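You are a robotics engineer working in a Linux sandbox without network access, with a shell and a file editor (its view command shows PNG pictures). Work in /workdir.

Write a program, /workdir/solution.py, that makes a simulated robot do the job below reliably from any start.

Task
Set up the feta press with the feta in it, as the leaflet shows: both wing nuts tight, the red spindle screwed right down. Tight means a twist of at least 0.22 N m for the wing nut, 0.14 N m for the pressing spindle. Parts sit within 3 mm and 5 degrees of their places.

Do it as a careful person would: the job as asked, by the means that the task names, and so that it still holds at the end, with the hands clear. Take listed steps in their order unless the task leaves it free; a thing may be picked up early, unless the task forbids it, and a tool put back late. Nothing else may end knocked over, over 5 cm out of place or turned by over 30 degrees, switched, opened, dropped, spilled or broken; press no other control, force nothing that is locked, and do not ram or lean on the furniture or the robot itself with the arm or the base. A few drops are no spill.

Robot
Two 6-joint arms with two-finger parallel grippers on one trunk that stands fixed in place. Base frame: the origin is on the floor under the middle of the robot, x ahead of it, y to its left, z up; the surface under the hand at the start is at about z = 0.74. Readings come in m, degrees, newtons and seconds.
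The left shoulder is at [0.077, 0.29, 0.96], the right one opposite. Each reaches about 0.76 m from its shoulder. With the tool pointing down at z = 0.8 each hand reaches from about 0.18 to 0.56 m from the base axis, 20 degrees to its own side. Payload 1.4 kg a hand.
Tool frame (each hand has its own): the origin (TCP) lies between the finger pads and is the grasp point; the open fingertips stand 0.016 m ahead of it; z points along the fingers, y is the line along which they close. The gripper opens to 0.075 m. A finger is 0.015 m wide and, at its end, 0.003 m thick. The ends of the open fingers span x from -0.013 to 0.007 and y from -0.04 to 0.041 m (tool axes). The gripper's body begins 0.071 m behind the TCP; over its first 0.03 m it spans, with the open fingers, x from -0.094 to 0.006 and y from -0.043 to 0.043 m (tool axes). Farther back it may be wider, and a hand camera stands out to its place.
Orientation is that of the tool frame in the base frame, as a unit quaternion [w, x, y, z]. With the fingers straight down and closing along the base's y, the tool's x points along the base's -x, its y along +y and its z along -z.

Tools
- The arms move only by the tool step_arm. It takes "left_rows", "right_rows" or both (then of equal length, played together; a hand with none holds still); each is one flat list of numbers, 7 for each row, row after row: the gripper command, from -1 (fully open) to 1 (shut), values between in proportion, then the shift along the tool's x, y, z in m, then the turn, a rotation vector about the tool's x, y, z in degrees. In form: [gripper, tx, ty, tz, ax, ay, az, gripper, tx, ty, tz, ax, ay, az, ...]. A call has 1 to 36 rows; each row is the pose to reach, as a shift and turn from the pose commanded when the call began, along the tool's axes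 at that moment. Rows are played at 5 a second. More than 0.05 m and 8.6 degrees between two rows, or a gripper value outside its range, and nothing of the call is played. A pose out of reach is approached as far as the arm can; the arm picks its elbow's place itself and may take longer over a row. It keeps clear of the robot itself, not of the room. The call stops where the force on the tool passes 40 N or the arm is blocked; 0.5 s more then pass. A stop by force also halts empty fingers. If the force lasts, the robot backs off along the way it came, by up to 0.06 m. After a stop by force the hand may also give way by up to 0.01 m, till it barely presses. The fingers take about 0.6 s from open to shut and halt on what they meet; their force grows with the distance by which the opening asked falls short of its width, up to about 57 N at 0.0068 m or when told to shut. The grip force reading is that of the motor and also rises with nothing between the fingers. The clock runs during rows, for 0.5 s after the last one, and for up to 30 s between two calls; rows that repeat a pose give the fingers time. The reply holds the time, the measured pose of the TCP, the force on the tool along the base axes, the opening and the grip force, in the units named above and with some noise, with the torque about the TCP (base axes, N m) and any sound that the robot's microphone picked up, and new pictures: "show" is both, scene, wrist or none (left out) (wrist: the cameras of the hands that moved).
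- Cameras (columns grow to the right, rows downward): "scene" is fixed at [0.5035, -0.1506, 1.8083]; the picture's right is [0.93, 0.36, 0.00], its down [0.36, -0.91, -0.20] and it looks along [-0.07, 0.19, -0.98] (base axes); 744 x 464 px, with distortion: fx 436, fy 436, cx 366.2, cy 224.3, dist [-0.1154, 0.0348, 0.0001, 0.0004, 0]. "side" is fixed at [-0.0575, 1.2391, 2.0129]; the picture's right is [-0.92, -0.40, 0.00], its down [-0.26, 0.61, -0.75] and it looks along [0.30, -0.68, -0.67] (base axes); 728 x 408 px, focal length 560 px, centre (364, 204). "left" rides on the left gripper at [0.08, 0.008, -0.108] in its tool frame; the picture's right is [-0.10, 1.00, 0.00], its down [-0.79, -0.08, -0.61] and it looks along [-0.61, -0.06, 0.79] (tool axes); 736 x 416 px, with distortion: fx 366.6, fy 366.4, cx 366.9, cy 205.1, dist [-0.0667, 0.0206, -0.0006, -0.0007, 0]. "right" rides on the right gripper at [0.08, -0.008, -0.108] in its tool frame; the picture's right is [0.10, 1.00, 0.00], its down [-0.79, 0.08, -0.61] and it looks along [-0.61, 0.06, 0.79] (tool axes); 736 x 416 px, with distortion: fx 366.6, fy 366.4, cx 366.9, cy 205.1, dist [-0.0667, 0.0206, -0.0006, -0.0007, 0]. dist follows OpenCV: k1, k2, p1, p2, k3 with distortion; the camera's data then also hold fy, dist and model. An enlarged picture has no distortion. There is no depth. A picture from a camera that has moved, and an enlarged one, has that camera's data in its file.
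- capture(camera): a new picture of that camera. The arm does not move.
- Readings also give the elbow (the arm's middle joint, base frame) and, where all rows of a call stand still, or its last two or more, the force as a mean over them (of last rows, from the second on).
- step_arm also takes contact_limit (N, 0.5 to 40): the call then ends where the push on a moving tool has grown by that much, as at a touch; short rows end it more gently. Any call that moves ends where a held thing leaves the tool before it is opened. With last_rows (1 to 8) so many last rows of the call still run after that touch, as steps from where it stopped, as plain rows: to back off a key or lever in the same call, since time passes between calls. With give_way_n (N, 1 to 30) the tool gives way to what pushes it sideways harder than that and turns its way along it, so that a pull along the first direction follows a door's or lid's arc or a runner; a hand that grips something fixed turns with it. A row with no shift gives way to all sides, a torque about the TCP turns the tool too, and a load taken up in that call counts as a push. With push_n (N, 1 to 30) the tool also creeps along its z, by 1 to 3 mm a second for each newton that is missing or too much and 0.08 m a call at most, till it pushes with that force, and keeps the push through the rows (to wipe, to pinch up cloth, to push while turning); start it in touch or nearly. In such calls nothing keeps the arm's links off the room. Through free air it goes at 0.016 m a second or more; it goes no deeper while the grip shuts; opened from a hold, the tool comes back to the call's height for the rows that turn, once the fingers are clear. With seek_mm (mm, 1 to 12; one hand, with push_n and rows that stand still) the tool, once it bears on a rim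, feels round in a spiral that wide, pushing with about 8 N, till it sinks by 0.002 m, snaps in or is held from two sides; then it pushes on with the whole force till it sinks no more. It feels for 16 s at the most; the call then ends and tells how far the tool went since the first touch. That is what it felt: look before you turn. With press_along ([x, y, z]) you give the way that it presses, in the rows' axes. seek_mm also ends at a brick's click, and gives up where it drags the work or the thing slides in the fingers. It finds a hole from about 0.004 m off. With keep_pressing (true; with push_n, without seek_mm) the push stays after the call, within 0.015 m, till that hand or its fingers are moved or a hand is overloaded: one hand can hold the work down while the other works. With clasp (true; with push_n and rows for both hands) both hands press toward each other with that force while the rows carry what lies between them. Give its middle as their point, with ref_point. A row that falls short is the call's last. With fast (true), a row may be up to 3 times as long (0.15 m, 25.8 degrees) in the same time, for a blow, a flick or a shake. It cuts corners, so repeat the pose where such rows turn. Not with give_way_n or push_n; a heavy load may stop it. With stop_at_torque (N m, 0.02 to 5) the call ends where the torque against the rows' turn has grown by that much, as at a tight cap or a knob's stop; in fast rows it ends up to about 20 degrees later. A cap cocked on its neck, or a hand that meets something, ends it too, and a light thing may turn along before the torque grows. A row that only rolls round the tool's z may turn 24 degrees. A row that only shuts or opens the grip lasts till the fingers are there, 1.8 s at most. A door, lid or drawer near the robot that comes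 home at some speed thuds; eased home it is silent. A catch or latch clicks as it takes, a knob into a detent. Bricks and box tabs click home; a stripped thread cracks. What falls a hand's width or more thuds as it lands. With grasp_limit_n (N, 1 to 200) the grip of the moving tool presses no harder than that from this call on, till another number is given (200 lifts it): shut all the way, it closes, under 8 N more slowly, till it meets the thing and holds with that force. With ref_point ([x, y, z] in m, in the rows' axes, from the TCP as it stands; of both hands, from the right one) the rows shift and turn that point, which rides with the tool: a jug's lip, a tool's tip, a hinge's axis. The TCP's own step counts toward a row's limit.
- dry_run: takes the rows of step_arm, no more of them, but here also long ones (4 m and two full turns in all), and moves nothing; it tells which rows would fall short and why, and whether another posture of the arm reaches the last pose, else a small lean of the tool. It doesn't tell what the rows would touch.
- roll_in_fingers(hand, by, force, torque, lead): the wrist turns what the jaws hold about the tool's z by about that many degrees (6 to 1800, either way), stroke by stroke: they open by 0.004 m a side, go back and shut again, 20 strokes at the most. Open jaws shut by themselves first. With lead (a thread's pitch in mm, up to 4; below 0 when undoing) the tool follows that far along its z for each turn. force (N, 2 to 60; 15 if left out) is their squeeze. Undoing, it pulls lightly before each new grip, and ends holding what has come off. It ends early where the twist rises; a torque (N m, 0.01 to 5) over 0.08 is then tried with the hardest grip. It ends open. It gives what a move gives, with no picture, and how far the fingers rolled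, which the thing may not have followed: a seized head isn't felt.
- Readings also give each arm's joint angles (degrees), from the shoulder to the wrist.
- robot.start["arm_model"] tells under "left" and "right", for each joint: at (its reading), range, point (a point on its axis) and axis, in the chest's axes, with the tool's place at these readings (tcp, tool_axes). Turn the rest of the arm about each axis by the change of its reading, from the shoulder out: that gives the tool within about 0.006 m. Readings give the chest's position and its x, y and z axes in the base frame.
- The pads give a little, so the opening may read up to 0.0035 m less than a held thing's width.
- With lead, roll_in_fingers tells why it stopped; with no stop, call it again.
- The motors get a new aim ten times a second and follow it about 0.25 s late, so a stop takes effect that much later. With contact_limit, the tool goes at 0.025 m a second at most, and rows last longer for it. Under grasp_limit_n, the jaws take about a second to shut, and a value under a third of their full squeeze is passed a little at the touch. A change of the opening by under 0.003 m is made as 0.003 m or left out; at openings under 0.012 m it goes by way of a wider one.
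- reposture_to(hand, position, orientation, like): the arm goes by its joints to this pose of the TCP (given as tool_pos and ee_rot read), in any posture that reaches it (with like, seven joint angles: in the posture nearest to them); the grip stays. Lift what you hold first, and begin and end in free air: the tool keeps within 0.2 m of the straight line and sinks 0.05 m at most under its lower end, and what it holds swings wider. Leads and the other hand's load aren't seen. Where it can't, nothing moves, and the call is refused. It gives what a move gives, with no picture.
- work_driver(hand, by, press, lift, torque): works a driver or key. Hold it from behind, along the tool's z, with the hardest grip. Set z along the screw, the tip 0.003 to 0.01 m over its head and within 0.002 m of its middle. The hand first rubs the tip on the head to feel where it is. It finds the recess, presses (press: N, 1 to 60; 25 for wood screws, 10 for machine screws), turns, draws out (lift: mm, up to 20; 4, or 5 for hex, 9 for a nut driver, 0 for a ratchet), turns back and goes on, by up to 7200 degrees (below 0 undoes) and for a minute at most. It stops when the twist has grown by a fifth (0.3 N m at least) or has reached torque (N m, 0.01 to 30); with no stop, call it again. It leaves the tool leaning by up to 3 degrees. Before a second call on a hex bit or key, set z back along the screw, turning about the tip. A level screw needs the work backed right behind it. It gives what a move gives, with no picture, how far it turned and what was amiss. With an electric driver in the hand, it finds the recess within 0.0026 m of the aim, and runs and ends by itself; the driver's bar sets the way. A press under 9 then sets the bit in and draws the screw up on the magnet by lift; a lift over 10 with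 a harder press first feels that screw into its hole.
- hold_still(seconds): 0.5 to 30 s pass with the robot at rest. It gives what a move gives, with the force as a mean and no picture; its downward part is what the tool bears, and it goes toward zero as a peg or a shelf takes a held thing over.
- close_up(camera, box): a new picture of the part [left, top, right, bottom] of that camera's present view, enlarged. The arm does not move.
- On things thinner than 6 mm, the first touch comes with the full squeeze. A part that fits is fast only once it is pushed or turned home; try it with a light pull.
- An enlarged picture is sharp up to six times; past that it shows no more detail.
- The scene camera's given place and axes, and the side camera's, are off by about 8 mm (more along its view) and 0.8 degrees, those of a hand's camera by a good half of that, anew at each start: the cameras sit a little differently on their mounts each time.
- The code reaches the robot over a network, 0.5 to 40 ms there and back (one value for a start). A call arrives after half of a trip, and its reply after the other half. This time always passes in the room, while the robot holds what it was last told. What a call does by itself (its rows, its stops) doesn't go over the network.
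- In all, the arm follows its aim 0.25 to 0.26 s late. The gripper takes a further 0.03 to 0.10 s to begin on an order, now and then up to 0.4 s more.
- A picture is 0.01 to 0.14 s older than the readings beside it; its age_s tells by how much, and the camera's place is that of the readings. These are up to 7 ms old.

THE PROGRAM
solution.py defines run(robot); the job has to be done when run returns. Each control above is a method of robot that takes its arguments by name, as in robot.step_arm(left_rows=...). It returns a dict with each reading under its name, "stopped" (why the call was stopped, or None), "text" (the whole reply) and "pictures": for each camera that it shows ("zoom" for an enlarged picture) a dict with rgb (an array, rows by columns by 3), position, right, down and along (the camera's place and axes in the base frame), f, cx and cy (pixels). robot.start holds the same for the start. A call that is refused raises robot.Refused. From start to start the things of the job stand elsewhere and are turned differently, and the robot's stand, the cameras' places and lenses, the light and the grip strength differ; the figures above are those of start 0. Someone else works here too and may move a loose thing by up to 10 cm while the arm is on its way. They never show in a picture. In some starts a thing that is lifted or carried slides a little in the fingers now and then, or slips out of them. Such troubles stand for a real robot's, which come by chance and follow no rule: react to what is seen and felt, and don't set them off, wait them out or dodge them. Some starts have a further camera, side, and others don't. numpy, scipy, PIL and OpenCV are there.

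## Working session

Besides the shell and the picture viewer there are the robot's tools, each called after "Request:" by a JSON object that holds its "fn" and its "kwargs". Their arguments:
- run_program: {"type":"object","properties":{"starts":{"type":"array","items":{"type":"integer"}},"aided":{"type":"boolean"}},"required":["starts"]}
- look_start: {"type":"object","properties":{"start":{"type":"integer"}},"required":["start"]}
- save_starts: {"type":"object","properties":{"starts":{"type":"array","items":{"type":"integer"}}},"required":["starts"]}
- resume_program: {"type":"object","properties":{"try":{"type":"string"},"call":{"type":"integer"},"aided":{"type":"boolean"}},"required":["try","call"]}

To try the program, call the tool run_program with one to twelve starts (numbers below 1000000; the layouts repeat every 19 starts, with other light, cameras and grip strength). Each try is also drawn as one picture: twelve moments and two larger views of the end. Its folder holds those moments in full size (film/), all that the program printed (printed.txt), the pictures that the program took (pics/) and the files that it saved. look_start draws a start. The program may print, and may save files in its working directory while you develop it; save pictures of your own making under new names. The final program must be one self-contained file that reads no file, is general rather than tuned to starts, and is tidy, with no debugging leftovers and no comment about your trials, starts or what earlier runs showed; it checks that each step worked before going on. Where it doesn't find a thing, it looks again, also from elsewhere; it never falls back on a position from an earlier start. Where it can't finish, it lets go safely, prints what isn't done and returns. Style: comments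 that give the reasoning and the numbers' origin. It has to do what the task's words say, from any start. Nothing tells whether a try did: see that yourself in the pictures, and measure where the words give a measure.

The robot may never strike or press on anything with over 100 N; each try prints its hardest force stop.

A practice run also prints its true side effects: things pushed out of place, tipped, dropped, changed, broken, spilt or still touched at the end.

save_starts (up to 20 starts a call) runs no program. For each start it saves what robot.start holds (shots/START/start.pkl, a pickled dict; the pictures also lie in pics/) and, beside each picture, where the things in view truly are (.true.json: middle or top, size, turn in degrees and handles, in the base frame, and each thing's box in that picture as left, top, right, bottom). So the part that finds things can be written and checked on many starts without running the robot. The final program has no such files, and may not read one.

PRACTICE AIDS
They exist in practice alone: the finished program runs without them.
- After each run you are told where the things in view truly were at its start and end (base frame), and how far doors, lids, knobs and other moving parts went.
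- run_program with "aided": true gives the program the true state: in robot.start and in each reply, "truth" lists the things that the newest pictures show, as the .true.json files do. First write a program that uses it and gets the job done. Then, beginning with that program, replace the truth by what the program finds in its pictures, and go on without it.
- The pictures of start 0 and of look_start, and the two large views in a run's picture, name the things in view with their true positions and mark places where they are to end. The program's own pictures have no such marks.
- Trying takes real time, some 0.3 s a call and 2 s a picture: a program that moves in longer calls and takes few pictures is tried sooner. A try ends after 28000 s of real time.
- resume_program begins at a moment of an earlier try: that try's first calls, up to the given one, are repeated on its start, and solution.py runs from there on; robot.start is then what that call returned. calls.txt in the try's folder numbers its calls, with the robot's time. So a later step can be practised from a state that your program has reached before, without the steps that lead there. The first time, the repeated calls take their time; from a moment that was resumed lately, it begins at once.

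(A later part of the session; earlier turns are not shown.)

```bash
cd /workdir; ls; wc -l dev/src/*.py dev/lib.py; cat dev/stub.py; cat dev/mk.sh
```

```text
dev
pics
runs
shots
solution.py
start0
    80 dev/src/p00_head.py
   133 dev/src/p10_shape.py
    97 dev/src/p20_parts.py
   248 dev/src/p30_picture.py
   289 dev/src/p40_world.py
   115 dev/src/p50_survey.py
   255 dev/src/p60_plan.py
   387 dev/src/p70_rig.py
   281 dev/src/p80_handle.py
   112 dev/src/p82_drag.py
   139 dev/src/p85_screw.py
   165 dev/src/p90_job.py
  2301 dev/lib.py
  4602 total
import sys; sys.path.insert(0,'/workdir/dev')
import dv
def run(robot): dv.main(robot)
#!/bin/bash
# concatenates the pieces into dev/lib.py
cd /workdir/dev && cat src/p*.py > lib.tmp && mv lib.tmp lib.py
```

```bash
cd /workdir/dev/src; cat p00_head.py p10_shape.py p20_parts.py
```

```text
"""Sets up the feta press as its leaflet shows."""
import functools
import functools
import itertools

import cv2
import numpy as np
from scipy.spatial import ConvexHull
from scipy.spatial.transform import Rotation

MM = 0.001
DEG = np.pi / 180
HANDS = ("left", "right")
X, Y, Z = np.eye(3)


# --------------------------------------------------------------------------------------
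# Poses
# --------------------------------------------------------------------------------------
def rot(axis, degrees):
    return Rotation.from_rotvec(np.asarray(axis, float) * degrees * DEG).as_matrix()


def pose(p=(0, 0, 0), R=None):
    T = np.eye(4)
    T[:3, 3] = p
    if R is not None:
        T[:3, :3] = R
    return T


def inv(T):
    return pose(-T[:3, :3].T @ T[:3, 3], T[:3, :3].T)


def apply(T, points):
    return points @ T[:3, :3].T + T[:3, 3]


def unit(v):
    return v / np.maximum(np.linalg.norm(v, axis=-1, keepdims=True), 1e-12)


def rotvec(R):
    return Rotation.from_matrix(R).as_rotvec()


def nudge(T, d):
    """T shifted by d[:3] and turned about its own origin by d[3:], both along the outer axes."""
    return pose(T[:3, 3] + d[:3], Rotation.from_rotvec(d[3:]).as_matrix() @ T[:3, :3])


def gap(A, B):
    """The d for which nudge(A, d) is B."""
    return np.r_[B[:3, 3] - A[:3, 3], rotvec(B[:3, :3] @ A[:3, :3].T)]


def shifted(T, by):
    return pose(T[:3, 3] + by, T[:3, :3])


def yaw_of(T):
    return np.arctan2(T[1, 0], T[0, 0]) / DEG


def angle_between(a, b):
    return np.arccos(np.clip(np.dot(unit(a), unit(b)), -1, 1)) / DEG


def wrap(degrees, period=360.0):
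    return (degrees + period / 2) % period - period / 2


def skew(v):
    return np.array([[0, -v[2], v[1]], [v[2], 0, -v[0]], [-v[1], v[0], 0]])


DOWN = np.diag([-1.0, 1.0, -1.0])  # fingers down, closing along y, camera towards the robot


# --------------------------------------------------------------------------------------
# Shapes: unions of convex pieces, with the edges that a camera can see on them
# --------------------------------------------------------------------------------------
def ring(r, z, at=(0, 0), n=24):
    a = np.arange(n) * 2 * np.pi / n
    return np.c_[at[0] + r * np.cos(a), at[1] + r * np.sin(a), np.full(n, float(z))]


def rect(hx, hy, z, r=0.0, at=(0, 0)):
    """Outline of a rectangle with half sides hx, hy and corners of radius r."""
    turns = np.linspace(0, 90, 5) if r else [45.0]
    return np.array([[at[0] + sx * (hx - r) + r * np.cos((90 * k + a) * DEG),
                      at[1] + sy * (hy - r) + r * np.sin((90 * k + a) * DEG), z]
                     for k, (sx, sy) in enumerate([(1, 1), (-1, 1), (-1, -1), (1, -1)]) for a in turns])


def block(x, y, z):
    return np.array(list(itertools.product(x, y, z)), float)


def cylinder(r, z0, z1, at=(0, 0), top=None, n=24):
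    return np.vstack([ring(r, z0, at, n), ring(top or r, z1, at, n)])


def soft_block(hx, hy, z0, z1, r):
    """A block with all edges rounded to radius r."""
    return np.vstack([rect(hx - r + r * s, hy - r + r * s, z, max(r * s, 0.05))
                      for s, c in [(0.38, 0.92), (0.71, 0.71), (0.92, 0.38), (1.0, 0.0)]
                      for z in (z0 + r - r * c, z1 - r + r * c)] +
                     [rect(hx - r, hy - r, z, 0.05) for z in (z0, z1)])


def both_ways(points):
    return [points, points * [-1, -1, 1]]


class Shape:
    """pieces: (corner points in mm, colour) for each convex piece; marks: closed outlines in mm on
    upward faces (holes, slots, inlays); step: the spacing of the samples along edges, in mm."""

    def __init__(self, pieces, marks=(), step=3.0):
        self.corners = [p * MM for p, _ in pieces]
        self.colours = [c for _, c in pieces]
        self.colour = next(c for c in self.colours if c)
        self.step = step * MM
        hulls = [ConvexHull(p) for p in self.corners]
        self.planes = [np.unique(np.round(h.equations, 7), axis=0) for h in hulls]
        self.middles = np.array([(p.max(0) + p.min(0)) / 2 for p in self.corners])
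        self.radii = np.array([np.linalg.norm(p - m, axis=1).max() for p, m in zip(self.corners, self.middles)])
        self.points = np.vstack([h.points[h.vertices] for h in hulls])
        self.middle = (self.points.max(0) + self.points.min(0)) / 2
        self.radius = np.linalg.norm(self.points - self.middle, axis=1).max()
        self._sample_edges(hulls, marks)
        self._sample_faces(hulls, 1.5 * step * MM)
        cloud = np.vstack([self.points, self.at, self.skin])  # thinned out, to check clearances with
        self.cloud = cloud[np.unique(np.round(cloud / max(1.2 * self.step, 3 * MM)), axis=0, return_index=True)[1]]

    def _sample_edges(self, hulls, marks):
        rows = []

        def add(a, b, n1, n2, piece, carry):
            """Samples along a..b; carry hands the unused length on, so short facets aren't oversampled."""
            length = np.linalg.norm(b - a)
            n = int((length + carry) / step)
            for k in range(n):
                rows.append(np.r_[a + (b - a) * (k + 0.5) / n, (b - a) / length, n1, n2, piece])
            return length + carry - n * step

        for piece, h in enumerate(hulls):
            step = min(self.step, max(self.radii[piece] / 5, MM))  # small features fix a pose best
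            carry = step / 2
            for i, (corners, beside) in enumerate(zip(h.simplices, h.neighbors)):
                for k, j in enumerate(beside):
                    n1, n2 = h.equations[i, :3], h.equations[j, :3]
                    if j > i and n1 @ n2 < 0.9999:
                        a, b = h.points[np.delete(corners, k)]
                        carry = add(a, b, n1, n2, piece, carry)
        rows = np.array(rows)
        # A seam between two pieces is no edge: round a true one, less than half the space is solid.
        side = np.cross(rows[:, 3:6], rows[:, 6:9])
        solid = sum(self.depth(rows[:, :3] + 0.2 * MM * (np.cos(a) * rows[:, 6:9] + np.sin(a) * side)) > 0
                    for a in (np.arange(36) + 0.5) * 10 * DEG)
        rows = list(rows[solid < 18])
        for outline in marks:
            step = min(self.step, max(np.ptp(outline, axis=0).max() * MM / 8, MM))
            carry = step / 2
            for a, b in zip(outline * MM, np.roll(outline, -1, 0) * MM):
                carry = add(a, b, Z, Z, -1, carry)
        rows = np.array(rows)
        self.at, self.along, self.n1, self.n2 = rows[:, :3], rows[:, 3:6], rows[:, 6:9], rows[:, 9:12]
        self.piece = rows[:, 12].astype(int)
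        self.sharp = (np.sum(self.n1 * self.n2, 1) < np.cos(50 * DEG)) | (self.piece < 0)

    def _sample_faces(self, hulls, step):
        """Points spread over the outer surface, each with its normal and its piece."""
        rng = np.random.default_rng(0)
        rows = []
        for piece, h in enumerate(hulls):
            a, b, c = h.points[h.simplices].transpose(1, 0, 2)
            area = np.linalg.norm(np.cross(b - a, c - a), axis=1) / 2
            n = int(area.sum() / step ** 2) + 4
            k = np.searchsorted(np.cumsum(area), (np.arange(n) + 0.5) / n * area.sum())
            w = rng.dirichlet([1, 1, 1], n)
            rows.append(np.c_[w[:, :1] * a[k] + w[:, 1:2] * b[k] + w[:, 2:] * c[k], h.equations[k, :3], np.full(n, piece)])
        rows = np.vstack(rows)
        rows = rows[self.depth(rows[:, :3] + 0.2 * MM * rows[:, 3:6]) < 0]
        self.skin, self.skin_normal = rows[:, :3], rows[:, 3:6]
        self.skin_tinted = np.array([c is not None for c in self.colours])[rows[:, 6].astype(int)]

    def depth(self, points):
        """How far each point lies inside the shape; below zero, about its distance outside."""
        return np.max([-(points @ e[:, :3].T + e[:, 3]).max(1) for e in self.planes], 0)

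    def hides(self, eye, points, margin):
        """Which of the points the shape, grown by margin, hides from the eye (all in its own frame)."""
        hidden = np.zeros(len(points), bool)
        rays = points - eye
        length = np.linalg.norm(rays, axis=1)
        to = self.middles - eye
        ahead = rays @ to.T / length[:, None]
        reach = self.radii + 2 * max(margin, 0)
        near = (np.sum(to ** 2, 1) - ahead ** 2 < reach ** 2) & (ahead - reach < length[:, None])
        for k in np.flatnonzero(near.any(0)):
            i = np.flatnonzero(near[:, k] & ~hidden)
            e = self.planes[k]
            slope = rays[i] @ e[:, :3].T
            t = (margin - e[:, 3] - e[:, :3] @ eye) / np.where(np.abs(slope) < 1e-12, 1e-12, slope)
            enter = np.where(slope <= -1e-12, t, 0).max(1)
            leave = np.where(slope > -1e-12, t, 1).min(1)
            hidden[i] = enter < np.minimum(leave, 1)
        return hidden




# --------------------------------------------------------------------------------------
# The parts, in mm as measured from pictures. Origin: middle of the underside; x: the long side.
# --------------------------------------------------------------------------------------
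TABLE = 0.74
BOARD = 12 * MM
CRADLED = 7 * MM  # the bar lies 10 mm above the board on its cradles, unless it has left them
ROD_X, ROD_TOP, HUB = 88 * MM, 134 * MM, 8.5 * MM


def base_shape():
    places = [(sx * x, sy * y) for x, y in [(75, 30), (45, 52.5)] for sx in (1, -1) for sy in (1, -1)]
    pins = [np.vstack([cylinder(3.8, 25, 27.2, at, n=16), ring(1.4, 30.7, at, 16)]) for at in places]
    rods = both_ways(cylinder(3.95, 25, 126, (88, 0))) + both_ways(cylinder(3.95, 126, 134, (88, 0)))
    return Shape([(soft_block(110, 62.5, 0, 25, 4), "wood")] + [(p, None) for p in rods + pins],
                 [ring(3.95, 25, at) for at in places + [(88, 0), (-88, 0)]], step=3.5)


def tray_shape():
    outer, inner = rect(69.7, 47.2, 0, 4.5), rect(67.6, 45.1, 0, 2.4)
    runs = [list(range(k, k + 5)) for k in range(0, 20, 5)] + [[k - 1, k] for k in range(0, 20, 5)]  # corners, then sides
    walls = [np.vstack([outer[run], inner[run]]) for run in runs]
    pieces = [np.vstack([outer, outer + 3 * Z])] + [np.vstack([w, w + 17.6 * Z]) for w in walls]
    return Shape([(p, "steel") for p in pieces], [rect(67, 44.5, 5.8, 2)])  # the floor's fillet gleams


def drain_shape():
    rail = [[x, y, z] for x in (-35, 35) for y, z in [(34, 6), (34, 8.3), (37, 12.7), (39.8, 12.7), (39.8, 6)]]
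    tab = [[x, y, z] for y in (-14, 14) for x, z in [(56.6, 6), (56.6, 19.5), (59.6, 27.5), (64.5, 27.5), (64.5, 6)]]
    pieces = [block((-65, 65), (-42.7, 42.7), (0, 6))] + both_ways(np.array(rail)) + both_ways(np.array(tab))
    return Shape([(p, "blue") for p in pieces], [rect(1.4, 24, 6, at=(x, 0)) for x in range(-45, 50, 10)])


def mould_shape():
    walls = both_ways(block((-55.5, 55.5), (29.5, 33), (0, 55))) + both_ways(block((52, 55.5), (-33, 33), (0, 55)))
    return Shape([(p, "yellow") for p in walls])


def nut_shape():
    wing = [[x, y, z] for y in (-1.8, 1.8) for x, z in [(7, 3), (11.7, 3), (20.8, 12.2), (20.8, 20.8), (15, 22.6), (7, 12.8)]]
    return Shape([(p, "brass") for p in [cylinder(8.5, 0, 13, n=32)] + both_ways(np.array(wing))], [ring(5.1, 13)], step=1.2)


def spindle_shape():
    knob = [cylinder(10, 40.6, 49.4), cylinder(18.3, 49.4, 63)] + [cylinder(6, 49.4, 63, p[:2], n=16) for p in ring(17.5, 0, n=6)]
    return Shape([(cylinder(5.4, 0, 40.6), None)] + [(p, "red") for p in knob], step=1.5)


SHAPES = {
    "base": base_shape(), "tray": tray_shape(), "drain": drain_shape(), "mould": mould_shape(),
    "feta": Shape([(soft_block(50.1, 27.5, 0, 40.3, 4.6), "cream")]),
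    "plate": Shape([(block((-50.8, 50.8), (-28.3, 28.3), (0, 7.7)), "wood"), (cylinder(12.9, 7.7, 29.5), "wood")], [ring(9.1, 29.5)], 2),
    "tube": Shape([(cylinder(8.9, 0, 86, n=32), "black")], [ring(4.8, 86)], 2),
    "bar": Shape([(block((-105, 105), (-16, 16), (0, 13.8)), "brown")],
                 [ring(4.7, 13.8, (88, 0)), ring(4.7, 13.8, (-88, 0)), ring(12.1, 13.8), ring(6.5, 13.8)], 2),
    "nut": nut_shape(), "spindle": spindle_shape(),
    "holder": Shape([(cylinder(14, 0, 22, n=32), "white")], [ring(6.6, 22)], 2),
    "green board": Shape([(block((-124.8, 124.8), (-164.8, 164.8), (0, 12)), "green")], step=7),
    "white board": Shape([(block((-124.8, 124.8), (-164.8, 164.8), (0, 12)), "white")], step=7),
    "leaflet": Shape([(np.array([[x, y, z] for y in (-210, 210) for x, z in [(-96, 0), (38, 265), (96, 0)]]), "white")], step=9),
    "cradle": Shape([(p, "white") for p in both_ways(block((43, 55), (-23, 23), (-10, 9)))], step=5),
    "peg": Shape([(cylinder(4.5, 0, 14, n=8), "white")]),
}
ON_TABLE = ("green board", "white board", "leaflet", "base")
FLAT = ("green board", "white board", "cradle", "peg")  # these hide nothing

# A finger in the tool's axes, from its tip back: z, x of its two edges, y of its outer and inner face.
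FINGER_SECTIONS = [(16, 5.3, -5.5, 2.6, 0), (10.7, 7.3, -10.4, 2.3, 0), (2, 7.2, -18.2, 3.7, 0), (-13.7, 7.5, -31.6, 6.35, 0.8),
                   (-26.6, 7.7, -43, 11.4, 1.5), (-45.1, 7.8, -61, 19.2, 2.9), (-56, 7.8, -100, 25, 2)]
OPEN = 0.075


def finger_pieces(side, width=0.0, bulk=0.0):
    """bulk: how much thicker than at its edge the finger is taken to be, as a share."""
    cuts = [np.array([[front, inner, z], [front, outer * (1 + bulk), z], [back, inner + 2 + bulk * outer, z], [back, inner, z]])
            for z, front, back, outer, inner in FINGER_SECTIONS]
    return [((np.vstack(pair) + width / 2 / MM * Y) * [1, side, 1], "black") for pair in zip(cuts, cuts[1:])]


def jaws_shape(width):
    """Both fingers as their own camera sees them: only their outlines stand out."""
    shape = Shape(finger_pieces(1, width)[:-1] + finger_pieces(-1, width)[:-1], step=1.5)
    shape.sharp[:] = False
    return shape


FINGERS = {side: Shape(finger_pieces(side, bulk=0.2), step=2) for side in (1, -1)}
PALM = Shape([(block((-103, 8), (-50, 50), (-86, -56)), "black"), (block((-30, 8), (-66, 66), (-75, -55)), "black"),
              (cylinder(31, -215, -86, (-45, 0), n=12), "black"), (block((-20, 75), (-14, 14), (-133, -115)), "black"),
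              (soft_block(19, 26, -143, -104, 12) + 88 * X, "black")], step=3)
RAIL = Shape([(block((-103, 8), (-66, 66), (-86, -55)), "black")], step=30)  # what of the palm its own camera sees


def gripper(T, width):
    """The gripper's shapes with their poses, for a tool pose and an opening."""
    return [(FINGERS[side], T @ pose(side * width / 2 * Y)) for side in (1, -1)] + [(PALM, T)]
```

```bash
cd /workdir/dev/src; cat p30_picture.py p50_survey.py
```

```text
# --------------------------------------------------------------------------------------
# Pictures, and fitting a shape's pose to the edges and colours in one
# --------------------------------------------------------------------------------------
# Ranges of hue (degrees), saturation and brightness, wide enough for any of the cameras' casts.
COLOURS = {
    "blue": (198, 230, 0.25, 1, 0.1, 1), "red": (-12, 19, 0.38, 1, 0.1, 1), "brown": (8, 28, 0.2, 0.68, 0.1, 0.75),
    "wood": (26, 39, 0.24, 0.6, 0.3, 1), "yellow": (37, 56, 0.35, 1, 0.2, 1), "brass": (35, 75, 0.36, 1, 0.1, 1),
    "green": (90, 170, 0.14, 1, 0.2, 1), "black": (-60, 300, 0, 0.35, 0, 0.33), "cream": (28, 110, 0, 0.3, 0.4, 1),
    "white": (-60, 300, 0, 0.17, 0.45, 1), "steel": (-60, 300, 0, 0.22, 0.25, 1),
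}
PALE = ("cream", "white", "steel")  # the table has these colours too, so they don't mark an outline
BINS = 8  # directions of edges


class Picture:
    def __init__(self, shot):
        self.rgb = shot["rgb"]
        self.told = pose(shot["position"], Rotation.from_matrix(np.c_[shot["right"], shot["down"], shot["along"]]).as_matrix())
        self.f = np.array([shot["f"], shot.get("fy", shot["f"])])
        self.centre = np.array([shot["cx"], shot["cy"]]) - 0.5  # counted from the first pixel's middle
        self.dist = shot.get("dist")
        self.size = np.array(self.rgb.shape[1::-1])
        self._colour, self._tints, self._edges = None, {}, {}

    def fine(self):
        return cv2.GaussianBlur(self.rgb.astype("f4"), (0, 0), 0.8)

    def hsv(self):
        hue, sat, val = cv2.split(cv2.cvtColor(self.fine, cv2.COLOR_RGB2HSV))
        return np.where(hue > 300, hue - 360, hue), sat, val / 255

    def slopes(self):
        """For each direction, how clear an edge lies at each pixel, 0 to 255."""
        tensor = np.zeros((2, *self.size[::-1]), "f4")  # the gradient at twice its angle, so that both signs add up
        for channel in range(3):
            gx, gy = cv2.Sobel(self.fine[..., channel], -1, 1, 0, scale=1 / 8), cv2.Sobel(self.fine[..., channel], -1, 0, 1, scale=1 / 8)
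            tensor[0] += cv2.blur(gx * gx - gy * gy, (3, 3))
            tensor[1] += cv2.blur(2 * gx * gy, (3, 3))
        power = np.hypot(*tensor) + 1e-6
        tensor /= power
        clear = 255 * power / (power + 12)
        return [(clear * np.clip((tensor[0] * float(np.cos(a)) + tensor[1] * float(np.sin(a)) - 0.55) / 0.35, 0, 1)).astype("u1")
                for a in np.arange(BINS) * 2 * np.pi / BINS]

    def project(self, points):
        """Pixels of points given in the camera's axes."""
        x = points[..., :2] / np.maximum(points[..., 2:], 1e-3)
        if self.dist is not None:
            r2 = np.minimum(x[..., :1] ** 2 + x[..., 1:] ** 2, 2.5)
            x = x * (1 + r2 * (self.dist[0] + r2 * self.dist[1])).astype(x.dtype)
        return x * self.f.astype(x.dtype) + self.centre.astype(x.dtype)

    def shows(self, points, border=4):
        u = self.project(points)
        return (points[..., 2] > 0.03) & (u > border).all(-1) & (u < self.size - 1 - border).all(-1)

    def tint(self, colour, stride=1):
        """How well each pixel fits the colour, 0 to 1, in a map with every stride-th pixel."""
        if self._colour != colour:  # only one colour's maps are kept, to save memory
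            fit, limits = np.ones(self.size[::-1], "f4"), np.reshape(COLOURS[colour], (3, 2)).tolist()
            for v, (low, high), soft in zip(self.hsv, limits, (4, 0.08, 0.08)):
                np.minimum(fit, 1 - np.maximum(low - v, v - high) / soft, out=fit)
            self._colour, self._tints = colour, {1: np.maximum(fit, 0, out=fit)}
        if stride not in self._tints:
            self._tints[stride] = cv2.GaussianBlur(self._tints[1], (0, 0), stride / 1.5)[::stride, ::stride].copy()
        return self._tints[stride]

    def edges(self, stride):
        """For each direction, how clear an edge lies within about a stride of each stride-th pixel."""
        if stride not in self._edges:
            reach = np.ones((stride // 2 * 2 + 1,) * 2, "u1")
            self._edges[stride] = np.array([cv2.GaussianBlur(cv2.dilate(m, reach)[::stride, ::stride] / np.float32(255), (0, 0), 0.8)
                                            for m in self.slopes])
        return self._edges[stride]


class Sight:
    """What a camera at C would see of a shape at T. blockers: (shape, pose, margin) of what may hide it."""

    def __init__(self, picture, C, shape, T, blockers=()):
        self.picture, self.C, self.shape = picture, C, shape
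        eye = apply(inv(T), C[:3, 3])
        towards = unit(eye - shape.at)
        facing1, facing2 = np.sum(towards * shape.n1, 1), np.sum(towards * shape.n2, 1)
        outline = (facing1 > 0) != (facing2 > 0)
        edge = np.flatnonzero(outline | shape.sharp & (facing1 > 0.05) & (facing2 > 0.05))
        skin = np.flatnonzero((np.sum(unit(eye - shape.skin) * shape.skin_normal, 1) > 0.3) & shape.skin_tinted)
        skin = skin[::len(skin) // 150 + 1]
        points = np.vstack([shape.at[edge], shape.skin[skin]])
        seen = ~shape.hides(eye, points, -0.15 * MM)
        whole = seen[:len(edge)].sum()
        seen &= picture.shows(apply(inv(C) @ T, points))
        # What a thing rests on must not hide its foot, so the rays end a little short.
        short = apply(T, points + 4 * MM * unit(eye - points))
        for other, at, margin in blockers:
            back = inv(at)
            seen[seen] = ~other.hides(apply(back, C[:3, 3]), apply(back, short[seen]), margin)
        self.edge, self.skin = edge[seen[:len(edge)]], skin[seen[len(edge):]]
        self.outline = outline[self.edge] & (np.array(shape.colours, object)[shape.piece[self.edge]] == shape.colour)
        self.share = len(self.edge) / max(whole, 1)
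        if len(self.edge):
            self.place(T)

    def place(self, T):
        """Pixels and outward normals of the edge samples, and how a nudge of T moves them."""
        self.T, shape, C, i = T, self.shape, self.C, self.edge
        points = apply(inv(C) @ T, shape.at[i])
        self.pixels = self.picture.project(points)
        slide = (self.picture.project(points[:, None] + 1e-5 * C[:3, :3]) - self.pixels[:, None]) / 1e-5
        arms = shape.at[i] @ T[:3, :3].T
        self.moves = np.concatenate([slide, np.cross(arms[:, :, None], slide, axis=1)], 1)
        along = unit(np.einsum("nk,nkj->nj", shape.along[i] @ T[:3, :3].T, slide))
        normals = np.c_[-along[:, 1], along[:, 0]]
        out = np.einsum("nk,nkj,nj->n", (shape.n1[i] + shape.n2[i]) @ T[:3, :3].T, slide, normals)
        self.normals = normals * np.where(out < 0, -1, 1)[:, None]

    def rate(self, nudges, stride, most=120):
        """A quick score, about 0 to 1, for each of many nudges of the pose."""
        picture, shape, T = self.picture, self.shape, self.T
        k = np.arange(0, len(self.edge), len(self.edge) // most + 1)
        skin = self.skin[::len(self.skin) // (most // 3) + 1]
        local = np.vstack([shape.at[self.edge[k]], shape.skin[skin]]).astype("f4")
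        turns = self.C[:3, :3].T @ Rotation.from_rotvec(nudges[:, 3:]).as_matrix() @ T[:3, :3]
        shifts = (T[:3, 3] + nudges[:, :3] - self.C[:3, 3]) @ self.C[:3, :3]
        u = picture.project(local @ turns.transpose(0, 2, 1).astype("f4") + shifts[:, None].astype("f4")) / stride
        edges = picture.edges(stride)
        height, width = edges.shape[1:]

        def index(v):
            v = (v + 0.5).astype("i4")
            return np.clip(v[..., 1], 0, height - 1) * width + np.clip(v[..., 0], 0, width - 1)

        normals = self.normals[k]
        bins = np.round(np.arctan2(normals[:, 1], normals[:, 0]) / np.pi * BINS).astype("i4") % BINS
        score = edges.take(index(u[:, :len(k)]) + bins * (height * width)).mean(1)
        tint = picture.tint(shape.colour, stride)
        if len(skin):
            score += 0.5 * tint.take(index(u[:, len(k):])).mean(1)
        rim = np.flatnonzero(self.outline[k])
        if len(rim) and shape.colour not in PALE:
            score -= 0.3 * tint.take(index(u[:, rim] + (1 + 2 / stride) * normals[rim].astype("f4"))).mean(1)
        return score / 1.5

    def peaks(self, reach):
        """The clearest edges within reach pixels across each sample: their offsets and their weights."""
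        steps = np.arange(-reach - 2, reach + 3)
        along = self.normals[:, ::-1] * [1, -1]

        def read(image, offsets, aside=0.0):
            where = (self.pixels + aside * along)[:, None] + offsets[..., None] * self.normals[:, None]
            return cv2.remap(image, where.astype("f4"), None, cv2.INTER_LINEAR, borderMode=cv2.BORDER_REPLICATE)

        profile = sum(read(self.picture.fine, steps, aside) for aside in (-1.5, 0, 1.5)) / 3
        slope = np.linalg.norm(profile[:, 2:] - profile[:, :-2], axis=2) / 2
        before, at, after = slope[:, :-2], slope[:, 1:-1], slope[:, 2:]
        offsets = steps[2:-2] + np.clip(0.5 * (before - after) / np.minimum(before - 2 * at + after, -1e-6), -1, 1)
        weights = np.where((at > before) & (at >= after), at ** 2 / (at ** 2 + 12), 0)
        if self.shape.colour not in PALE:  # an outline has the thing's colour on its inner side
            inside = read(self.picture.tint(self.shape.colour), offsets - 2)
            weights = weights * np.where(self.outline[:, None], 0.35 + 0.65 * inside, 1)
        return offsets, weights

    def tinted(self):
        """The share of the visible surface that has the thing's colour."""
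        if not len(self.skin):
            return 1.0
        u = self.picture.project(apply(inv(self.C) @ self.T, self.shape.skin[self.skin]))
        u = np.clip(np.round(u).astype(int), 0, self.picture.size - 1)
        return float(self.picture.tint(self.shape.colour)[u[:, 1], u[:, 0]].mean())


def match(offsets, weights, spread):
    """For each sample, the offset of the edge that probably is its own, and how probably it has one."""
    w = weights * np.exp(-0.5 * np.minimum((offsets / spread) ** 2, 50))
    w = w / (w.sum(1, keepdims=True) + 0.15)
    sure = w.sum(1)
    return (w * offsets).sum(1) / (sure + 1e-9), sure


def search(sight, cov, keep=3):
    """The few best-scoring nudges within the covariance: random trials that close in on their best."""
    rng = np.random.default_rng(0)
    root = np.linalg.cholesky(cov)
    moves = np.einsum("nkj,kl->njl", sight.moves, root).reshape(-1, 6)
    power, axes = np.linalg.eigh(moves.T @ moves / len(sight.edge))
    pixels, root = np.sqrt(np.maximum(power, 1e-6)), root @ axes  # pixels per sigma along each axis
    if pixels.max() < 1.5:
        return np.zeros((1, 6))
    stride = 2 ** int(np.clip(np.round(np.log2(pixels.max() / 4)), 1, 4))
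    trials = rng.normal(size=(2500, 6)) * 1.4 * np.minimum(pixels / stride, 1)
    while True:
        score = sight.rate(trials @ root.T, stride) - 0.004 * np.sum(trials ** 2, 1)
        best = []
        for _ in range(keep if stride <= 2 else 8):
            best.append(trials[score.argmax()])
            score[np.linalg.norm((trials - best[-1]) * pixels, axis=1) < 2 * stride] = -9
        best = np.array(best)
        if stride <= 2:
            break
        trials = np.repeat(best, 200, 0) + rng.normal(size=(1600, 6)) * np.minimum(0.5 * stride / pixels, 0.7)
        stride //= 2
    for spread in (1.5, 0.8):
        trials = best[:, None] + rng.normal(size=(keep, 200, 6)) * np.minimum(spread / pixels, 0.6)
        score = sight.rate(trials.reshape(-1, 6) @ root.T, 2).reshape(keep, -1) - 0.004 * np.sum(trials ** 2, 2)
        best = trials[np.arange(keep), score.argmax(1)]
    return best[score.max(1) > score.max() - 0.08] @ root.T


class Fit:
    """The pose near T, within the covariance of nudges, at which a shape best fits a picture."""

    def __init__(self, picture, C, shape, T, cov, blockers=()):
        self.T, self.score, self.support, self.tint, self.sight = T, -9.0, 0.0, 0.0, Sight(picture, C, shape, T, blockers)
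        self.in_view = len(self.sight.edge) >= 20 and self.sight.share > 0.1
        if not self.in_view:
            return
        prior = np.linalg.inv(cov)
        for d in search(self.sight, cov):
            for spreads in [(3, 2), (1.5, 1), (1, 0.8)]:
                sight = Sight(picture, C, shape, nudge(T, d), blockers)
                if len(sight.edge) < 15:
                    break
                offsets, weights = sight.peaks(int(2 * spreads[0]) + 1)
                J, step = np.einsum("nkj,nj->nk", sight.moves, sight.normals), np.zeros(6)
                # Samples less than 8 pixels apart share their errors.
                scale = np.median(np.linalg.norm(sight.moves[:, :3], axis=(1, 2))) / np.sqrt(2)  # pixels per metre
                worth = min(1.0, scale * shape.step / 8)
                for spread in np.repeat(spreads, 3):
                    miss, sure = match(offsets - (J @ step)[:, None], weights, spread)
                    w = sure * worth / spread ** 2
                    info = J.T @ (J * w[:, None])
                    step = step + np.linalg.solve(info + prior, J.T @ (w * miss) - prior @ (d + step))
                d = gap(T, nudge(sight.T, step))
            else:
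                sight.place(nudge(T, d))
                support, tint, surprise = float(sure.mean()), sight.tinted(), float(d @ prior @ d)
                score = support + 0.4 * tint - 0.003 * surprise
                if score > self.score:
                    self.T, self.sight, self.score, self.support, self.tint = sight.T, sight, score, support, tint
                    # Shading and the shape's own errors don't average out: a fit is worth about 14
                    # independent samples, each good to 0.4 pixels and 0.25 mm.
                    trust = min(1.0, 14 / (worth * sure.sum() + 1e-9)) * spread ** 2 / (0.4 ** 2 + (0.25 * MM * scale) ** 2)
                    self.info, self.pull = trust * info, trust * (info + prior) @ d


# --------------------------------------------------------------------------------------
# Finding things anywhere on the table
# --------------------------------------------------------------------------------------
UPRIGHT, ON_SIDE, UPSIDE_DOWN = np.eye(3), rot(X, 90), rot(X, 180)
# How a thing may rest, likeliest first, each with the turn about the vertical after which it looks the same (0: any).
RESTS = {kind: [(UPRIGHT, 180)] for kind in SHAPES} | {
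    "nut": [(ON_SIDE, 360), (UPRIGHT, 180)], "spindle": [(ON_SIDE, 360), (UPRIGHT, 60), (UPSIDE_DOWN, 60)],
    "tube": [(UPRIGHT, 0), (ON_SIDE.T, 180)], "holder": [(UPRIGHT, 0)]}
# The least share of its edges, and of its surface in its colour, for a fit to count as the thing.
CONVINCING = {"tray": (0.55, 0.0), "feta": (0.52, 0.6), "nut": (0.55, 0.45), "spindle": (0.42, 0.65),
              "holder": (0.58, 0.55), "white board": (0.3, 0.7), "leaflet": (0.3, 0.4)}
WORKPLACE = 0.15, 0.76, -0.5, 0.72  # x and y of all that the arms can reach on the table


def level(T, kind):
    """T, set straight into the nearest way of resting."""
    rest = max((rest for rest, _ in RESTS[kind]), key=lambda rest: rest[2] @ T[2, :3])
    R = Rotation.align_vectors([Z], [T[:3, :3] @ rest[2]])[0].as_matrix() @ T[:3, :3]
    return pose(apply(T, SHAPES[kind].middle) - R @ SHAPES[kind].middle, R)


def convincing(kind, fit, extra=0.0, colour=2.0):
    """Shadows and reflections take a thing's colour away; clearer edges make up for that, at the rate colour."""
    support, tint = CONVINCING.get(kind, (0.5, 0.55))
    return fit.support - colour * max(tint - fit.tint, 0) >= support + extra


def fluke(fit):
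    """How much clearer a fit has to be if much of the thing would be hidden: the few edges left may fit by chance."""
    return 2 * max(0.7 - fit.sight.share, 0) ** 2


def mosaic(shots):
    """Enlarged pictures of one camera, joined into one."""
    tiles = [Picture(shot) for shot in shots]
    f = tiles[0].f[0]
    corners = np.array([(np.array([0 * t.size, t.size]) - t.centre) * f / t.f for t in tiles])
    low = np.floor(corners.min((0, 1)))
    width, height = np.ceil(corners.max((0, 1)) - low).astype(int)
    total, weight = np.zeros((height, width, 3), "f4"), np.zeros((height, width), "f4")
    for t in tiles:
        M = np.c_[np.diag(f / t.f), -t.centre * f / t.f - low]
        fade = np.outer(*[np.minimum(np.arange(n), np.arange(n)[::-1]).clip(0, 40) for n in t.size[::-1]]).astype("f4")
        total += cv2.warpAffine(t.rgb * fade[..., None], M, (width, height))
        weight += cv2.warpAffine(fade, M, (width, height))
    total[weight == 0], weight[weight == 0] = 150, 1  # grey where no tile reaches
    total /= weight[..., None]
    return Picture(dict(shots[0], rgb=total.astype("u1"), cx=0.5 - low[0], cy=0.5 - low[1]))


def find_edge(picture, C, before):
    """x of the table's front edge: the nearest line along y, short of x = before, that is darker on its near side."""
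    xs, ys = np.arange(0.1, before, MM), np.arange(-0.35, 0.6, 4 * MM)
    points = np.stack(np.broadcast_arrays(xs[:, None], ys, TABLE), -1)
    grey = cv2.remap(picture.fine, picture.project(apply(inv(C), points)).astype("f4"), None, cv2.INTER_LINEAR).mean(2)
    rise = cv2.dilate(grey[4:] - grey[:-4], np.ones((7, 1)))  # the camera's error may slant the line
    clear = np.clip(rise / 15, 0, 1).mean(1)
    found = np.flatnonzero(clear > max(0.75, clear.max() - 0.1))
    return xs[found[-1]] - 3 * MM if len(found) else None


def scan(world, picture, camera, kind, area, rests=None, tops=None, doubt=0):
    """Fits of the kind, best first, with their middle in the area (x from, x to, y from, y to). They rest on
    the table or a board; or else, within the doubt, at the heights that the function tops gives for places."""
    shape, C = SHAPES[kind], camera.T
    middle = np.array([np.mean(area[:2]), np.mean(area[2:]), TABLE])
    far = np.linalg.norm(C[:3, 3] - middle)
    stride = 2 ** int(np.clip(np.round(np.log2(min(shape.radius / 9, 7 * MM) * picture.f[0] / far)), 1, 4))
    step = stride * far / picture.f[0]
    places = np.stack(np.broadcast_arrays(np.arange(*area[:2], step)[:, None], np.arange(*area[2:], step), TABLE), -1).reshape(-1, 3)
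    if kind not in ON_TABLE:
        places[:, 2] = tops(places) if tops else world.ground(places) + CRADLED * (kind == "bar")
    places = places[picture.shows(apply(inv(C), places))]
    if shape.colour not in PALE:  # only near its colour, of which no more than a thin rim may show
        u = np.round(picture.project(apply(inv(C), places + min(shape.middle[2], 0.02) * Z)) / 2).astype(int)
        near = np.ones((int(min(shape.radius, 0.04) / step) * stride + 1,) * 2)
        tint = cv2.dilate(cv2.erode(picture.tint(shape.colour, 2), np.ones((2, 2))), near)
        places = places[tint[np.clip(u[:, 1], 0, len(tint) - 1), np.clip(u[:, 0], 0, tint.shape[1] - 1)] > 0.5]
    for other in [] if tops else world.things:
        if other.kind not in FLAT + ("holder",) and kind not in FLAT + ("holder",):
            at, corners = apply(inv(other.T), places), other.shape.points
            free = (np.abs(at - other.shape.middle) > np.ptp(corners, axis=0) / 2 + np.abs(other.T[2, :3]) * 0.03).any(1)
            if other.kind == "leaflet":  # its print would fit anything
                free &= ~other.shape.hides(apply(inv(other.T), C[:3, 3]), at + 0.02 * Z, 0)
            places = places[free]
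    tiles = np.floor(places[:, :2] / (0.25 * far))
    trials = []
    for rest, period in rests or RESTS[kind]:
        laid = shape.points @ rest.T
        foot = np.r_[(laid.max(0) + laid.min(0))[:2] / 2, laid[:, 2].min()]
        turn = 2 * step / np.linalg.norm((laid - foot)[:, :2], axis=1).max() / DEG
        yaws = np.arange(-30, 30, turn) if kind == "leaflet" else np.linspace(0, period, int(period / turn) + 1, endpoint=False)
        for tile, yaw in itertools.product(np.unique(tiles, axis=0), yaws):
            here = places[(tiles == tile).all(1)]
            T = pose(here.mean(0), rot(Z, yaw)) @ pose(-foot, rest)
            sight = Sight(picture, C, shape, T)
            if len(sight.edge) >= 20:
                nudges = np.c_[here - here.mean(0), 0 * here]
                nudges = nudges[np.argsort(-sight.rate(nudges, stride, 30))[:40]]
                trials += [(score, nudge(T, d)) for score, d in zip(sight.rate(nudges, stride), nudges)]
    trials.sort(key=lambda trial: -trial[0])
    chosen, fits = [], []
    for score, T in trials[:3000]:
        if len(chosen) == 10 or score < 0.6 * trials[0][0]:
            break
        if all(np.linalg.norm(apply(T, shape.middle) - apply(A, shape.middle)) > 3 * step or np.trace(A[:3, :3].T @ T[:3, :3]) < 2.6 for A in chosen):
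            chosen.append(T)
    blockers = world.blockers(None, camera)
    for T in chosen:
        T, doubt = (T, doubt) if tops else world.settle(kind, T)
        cov = spread((step / MM, step / MM, 1), (1, 1, step / shape.radius / DEG)) + 2 * doubt
        fits.append(Fit(picture, C, shape, T, cov, blockers))
    return sorted(fits, key=lambda fit: fluke(fit) - fit.score)
```

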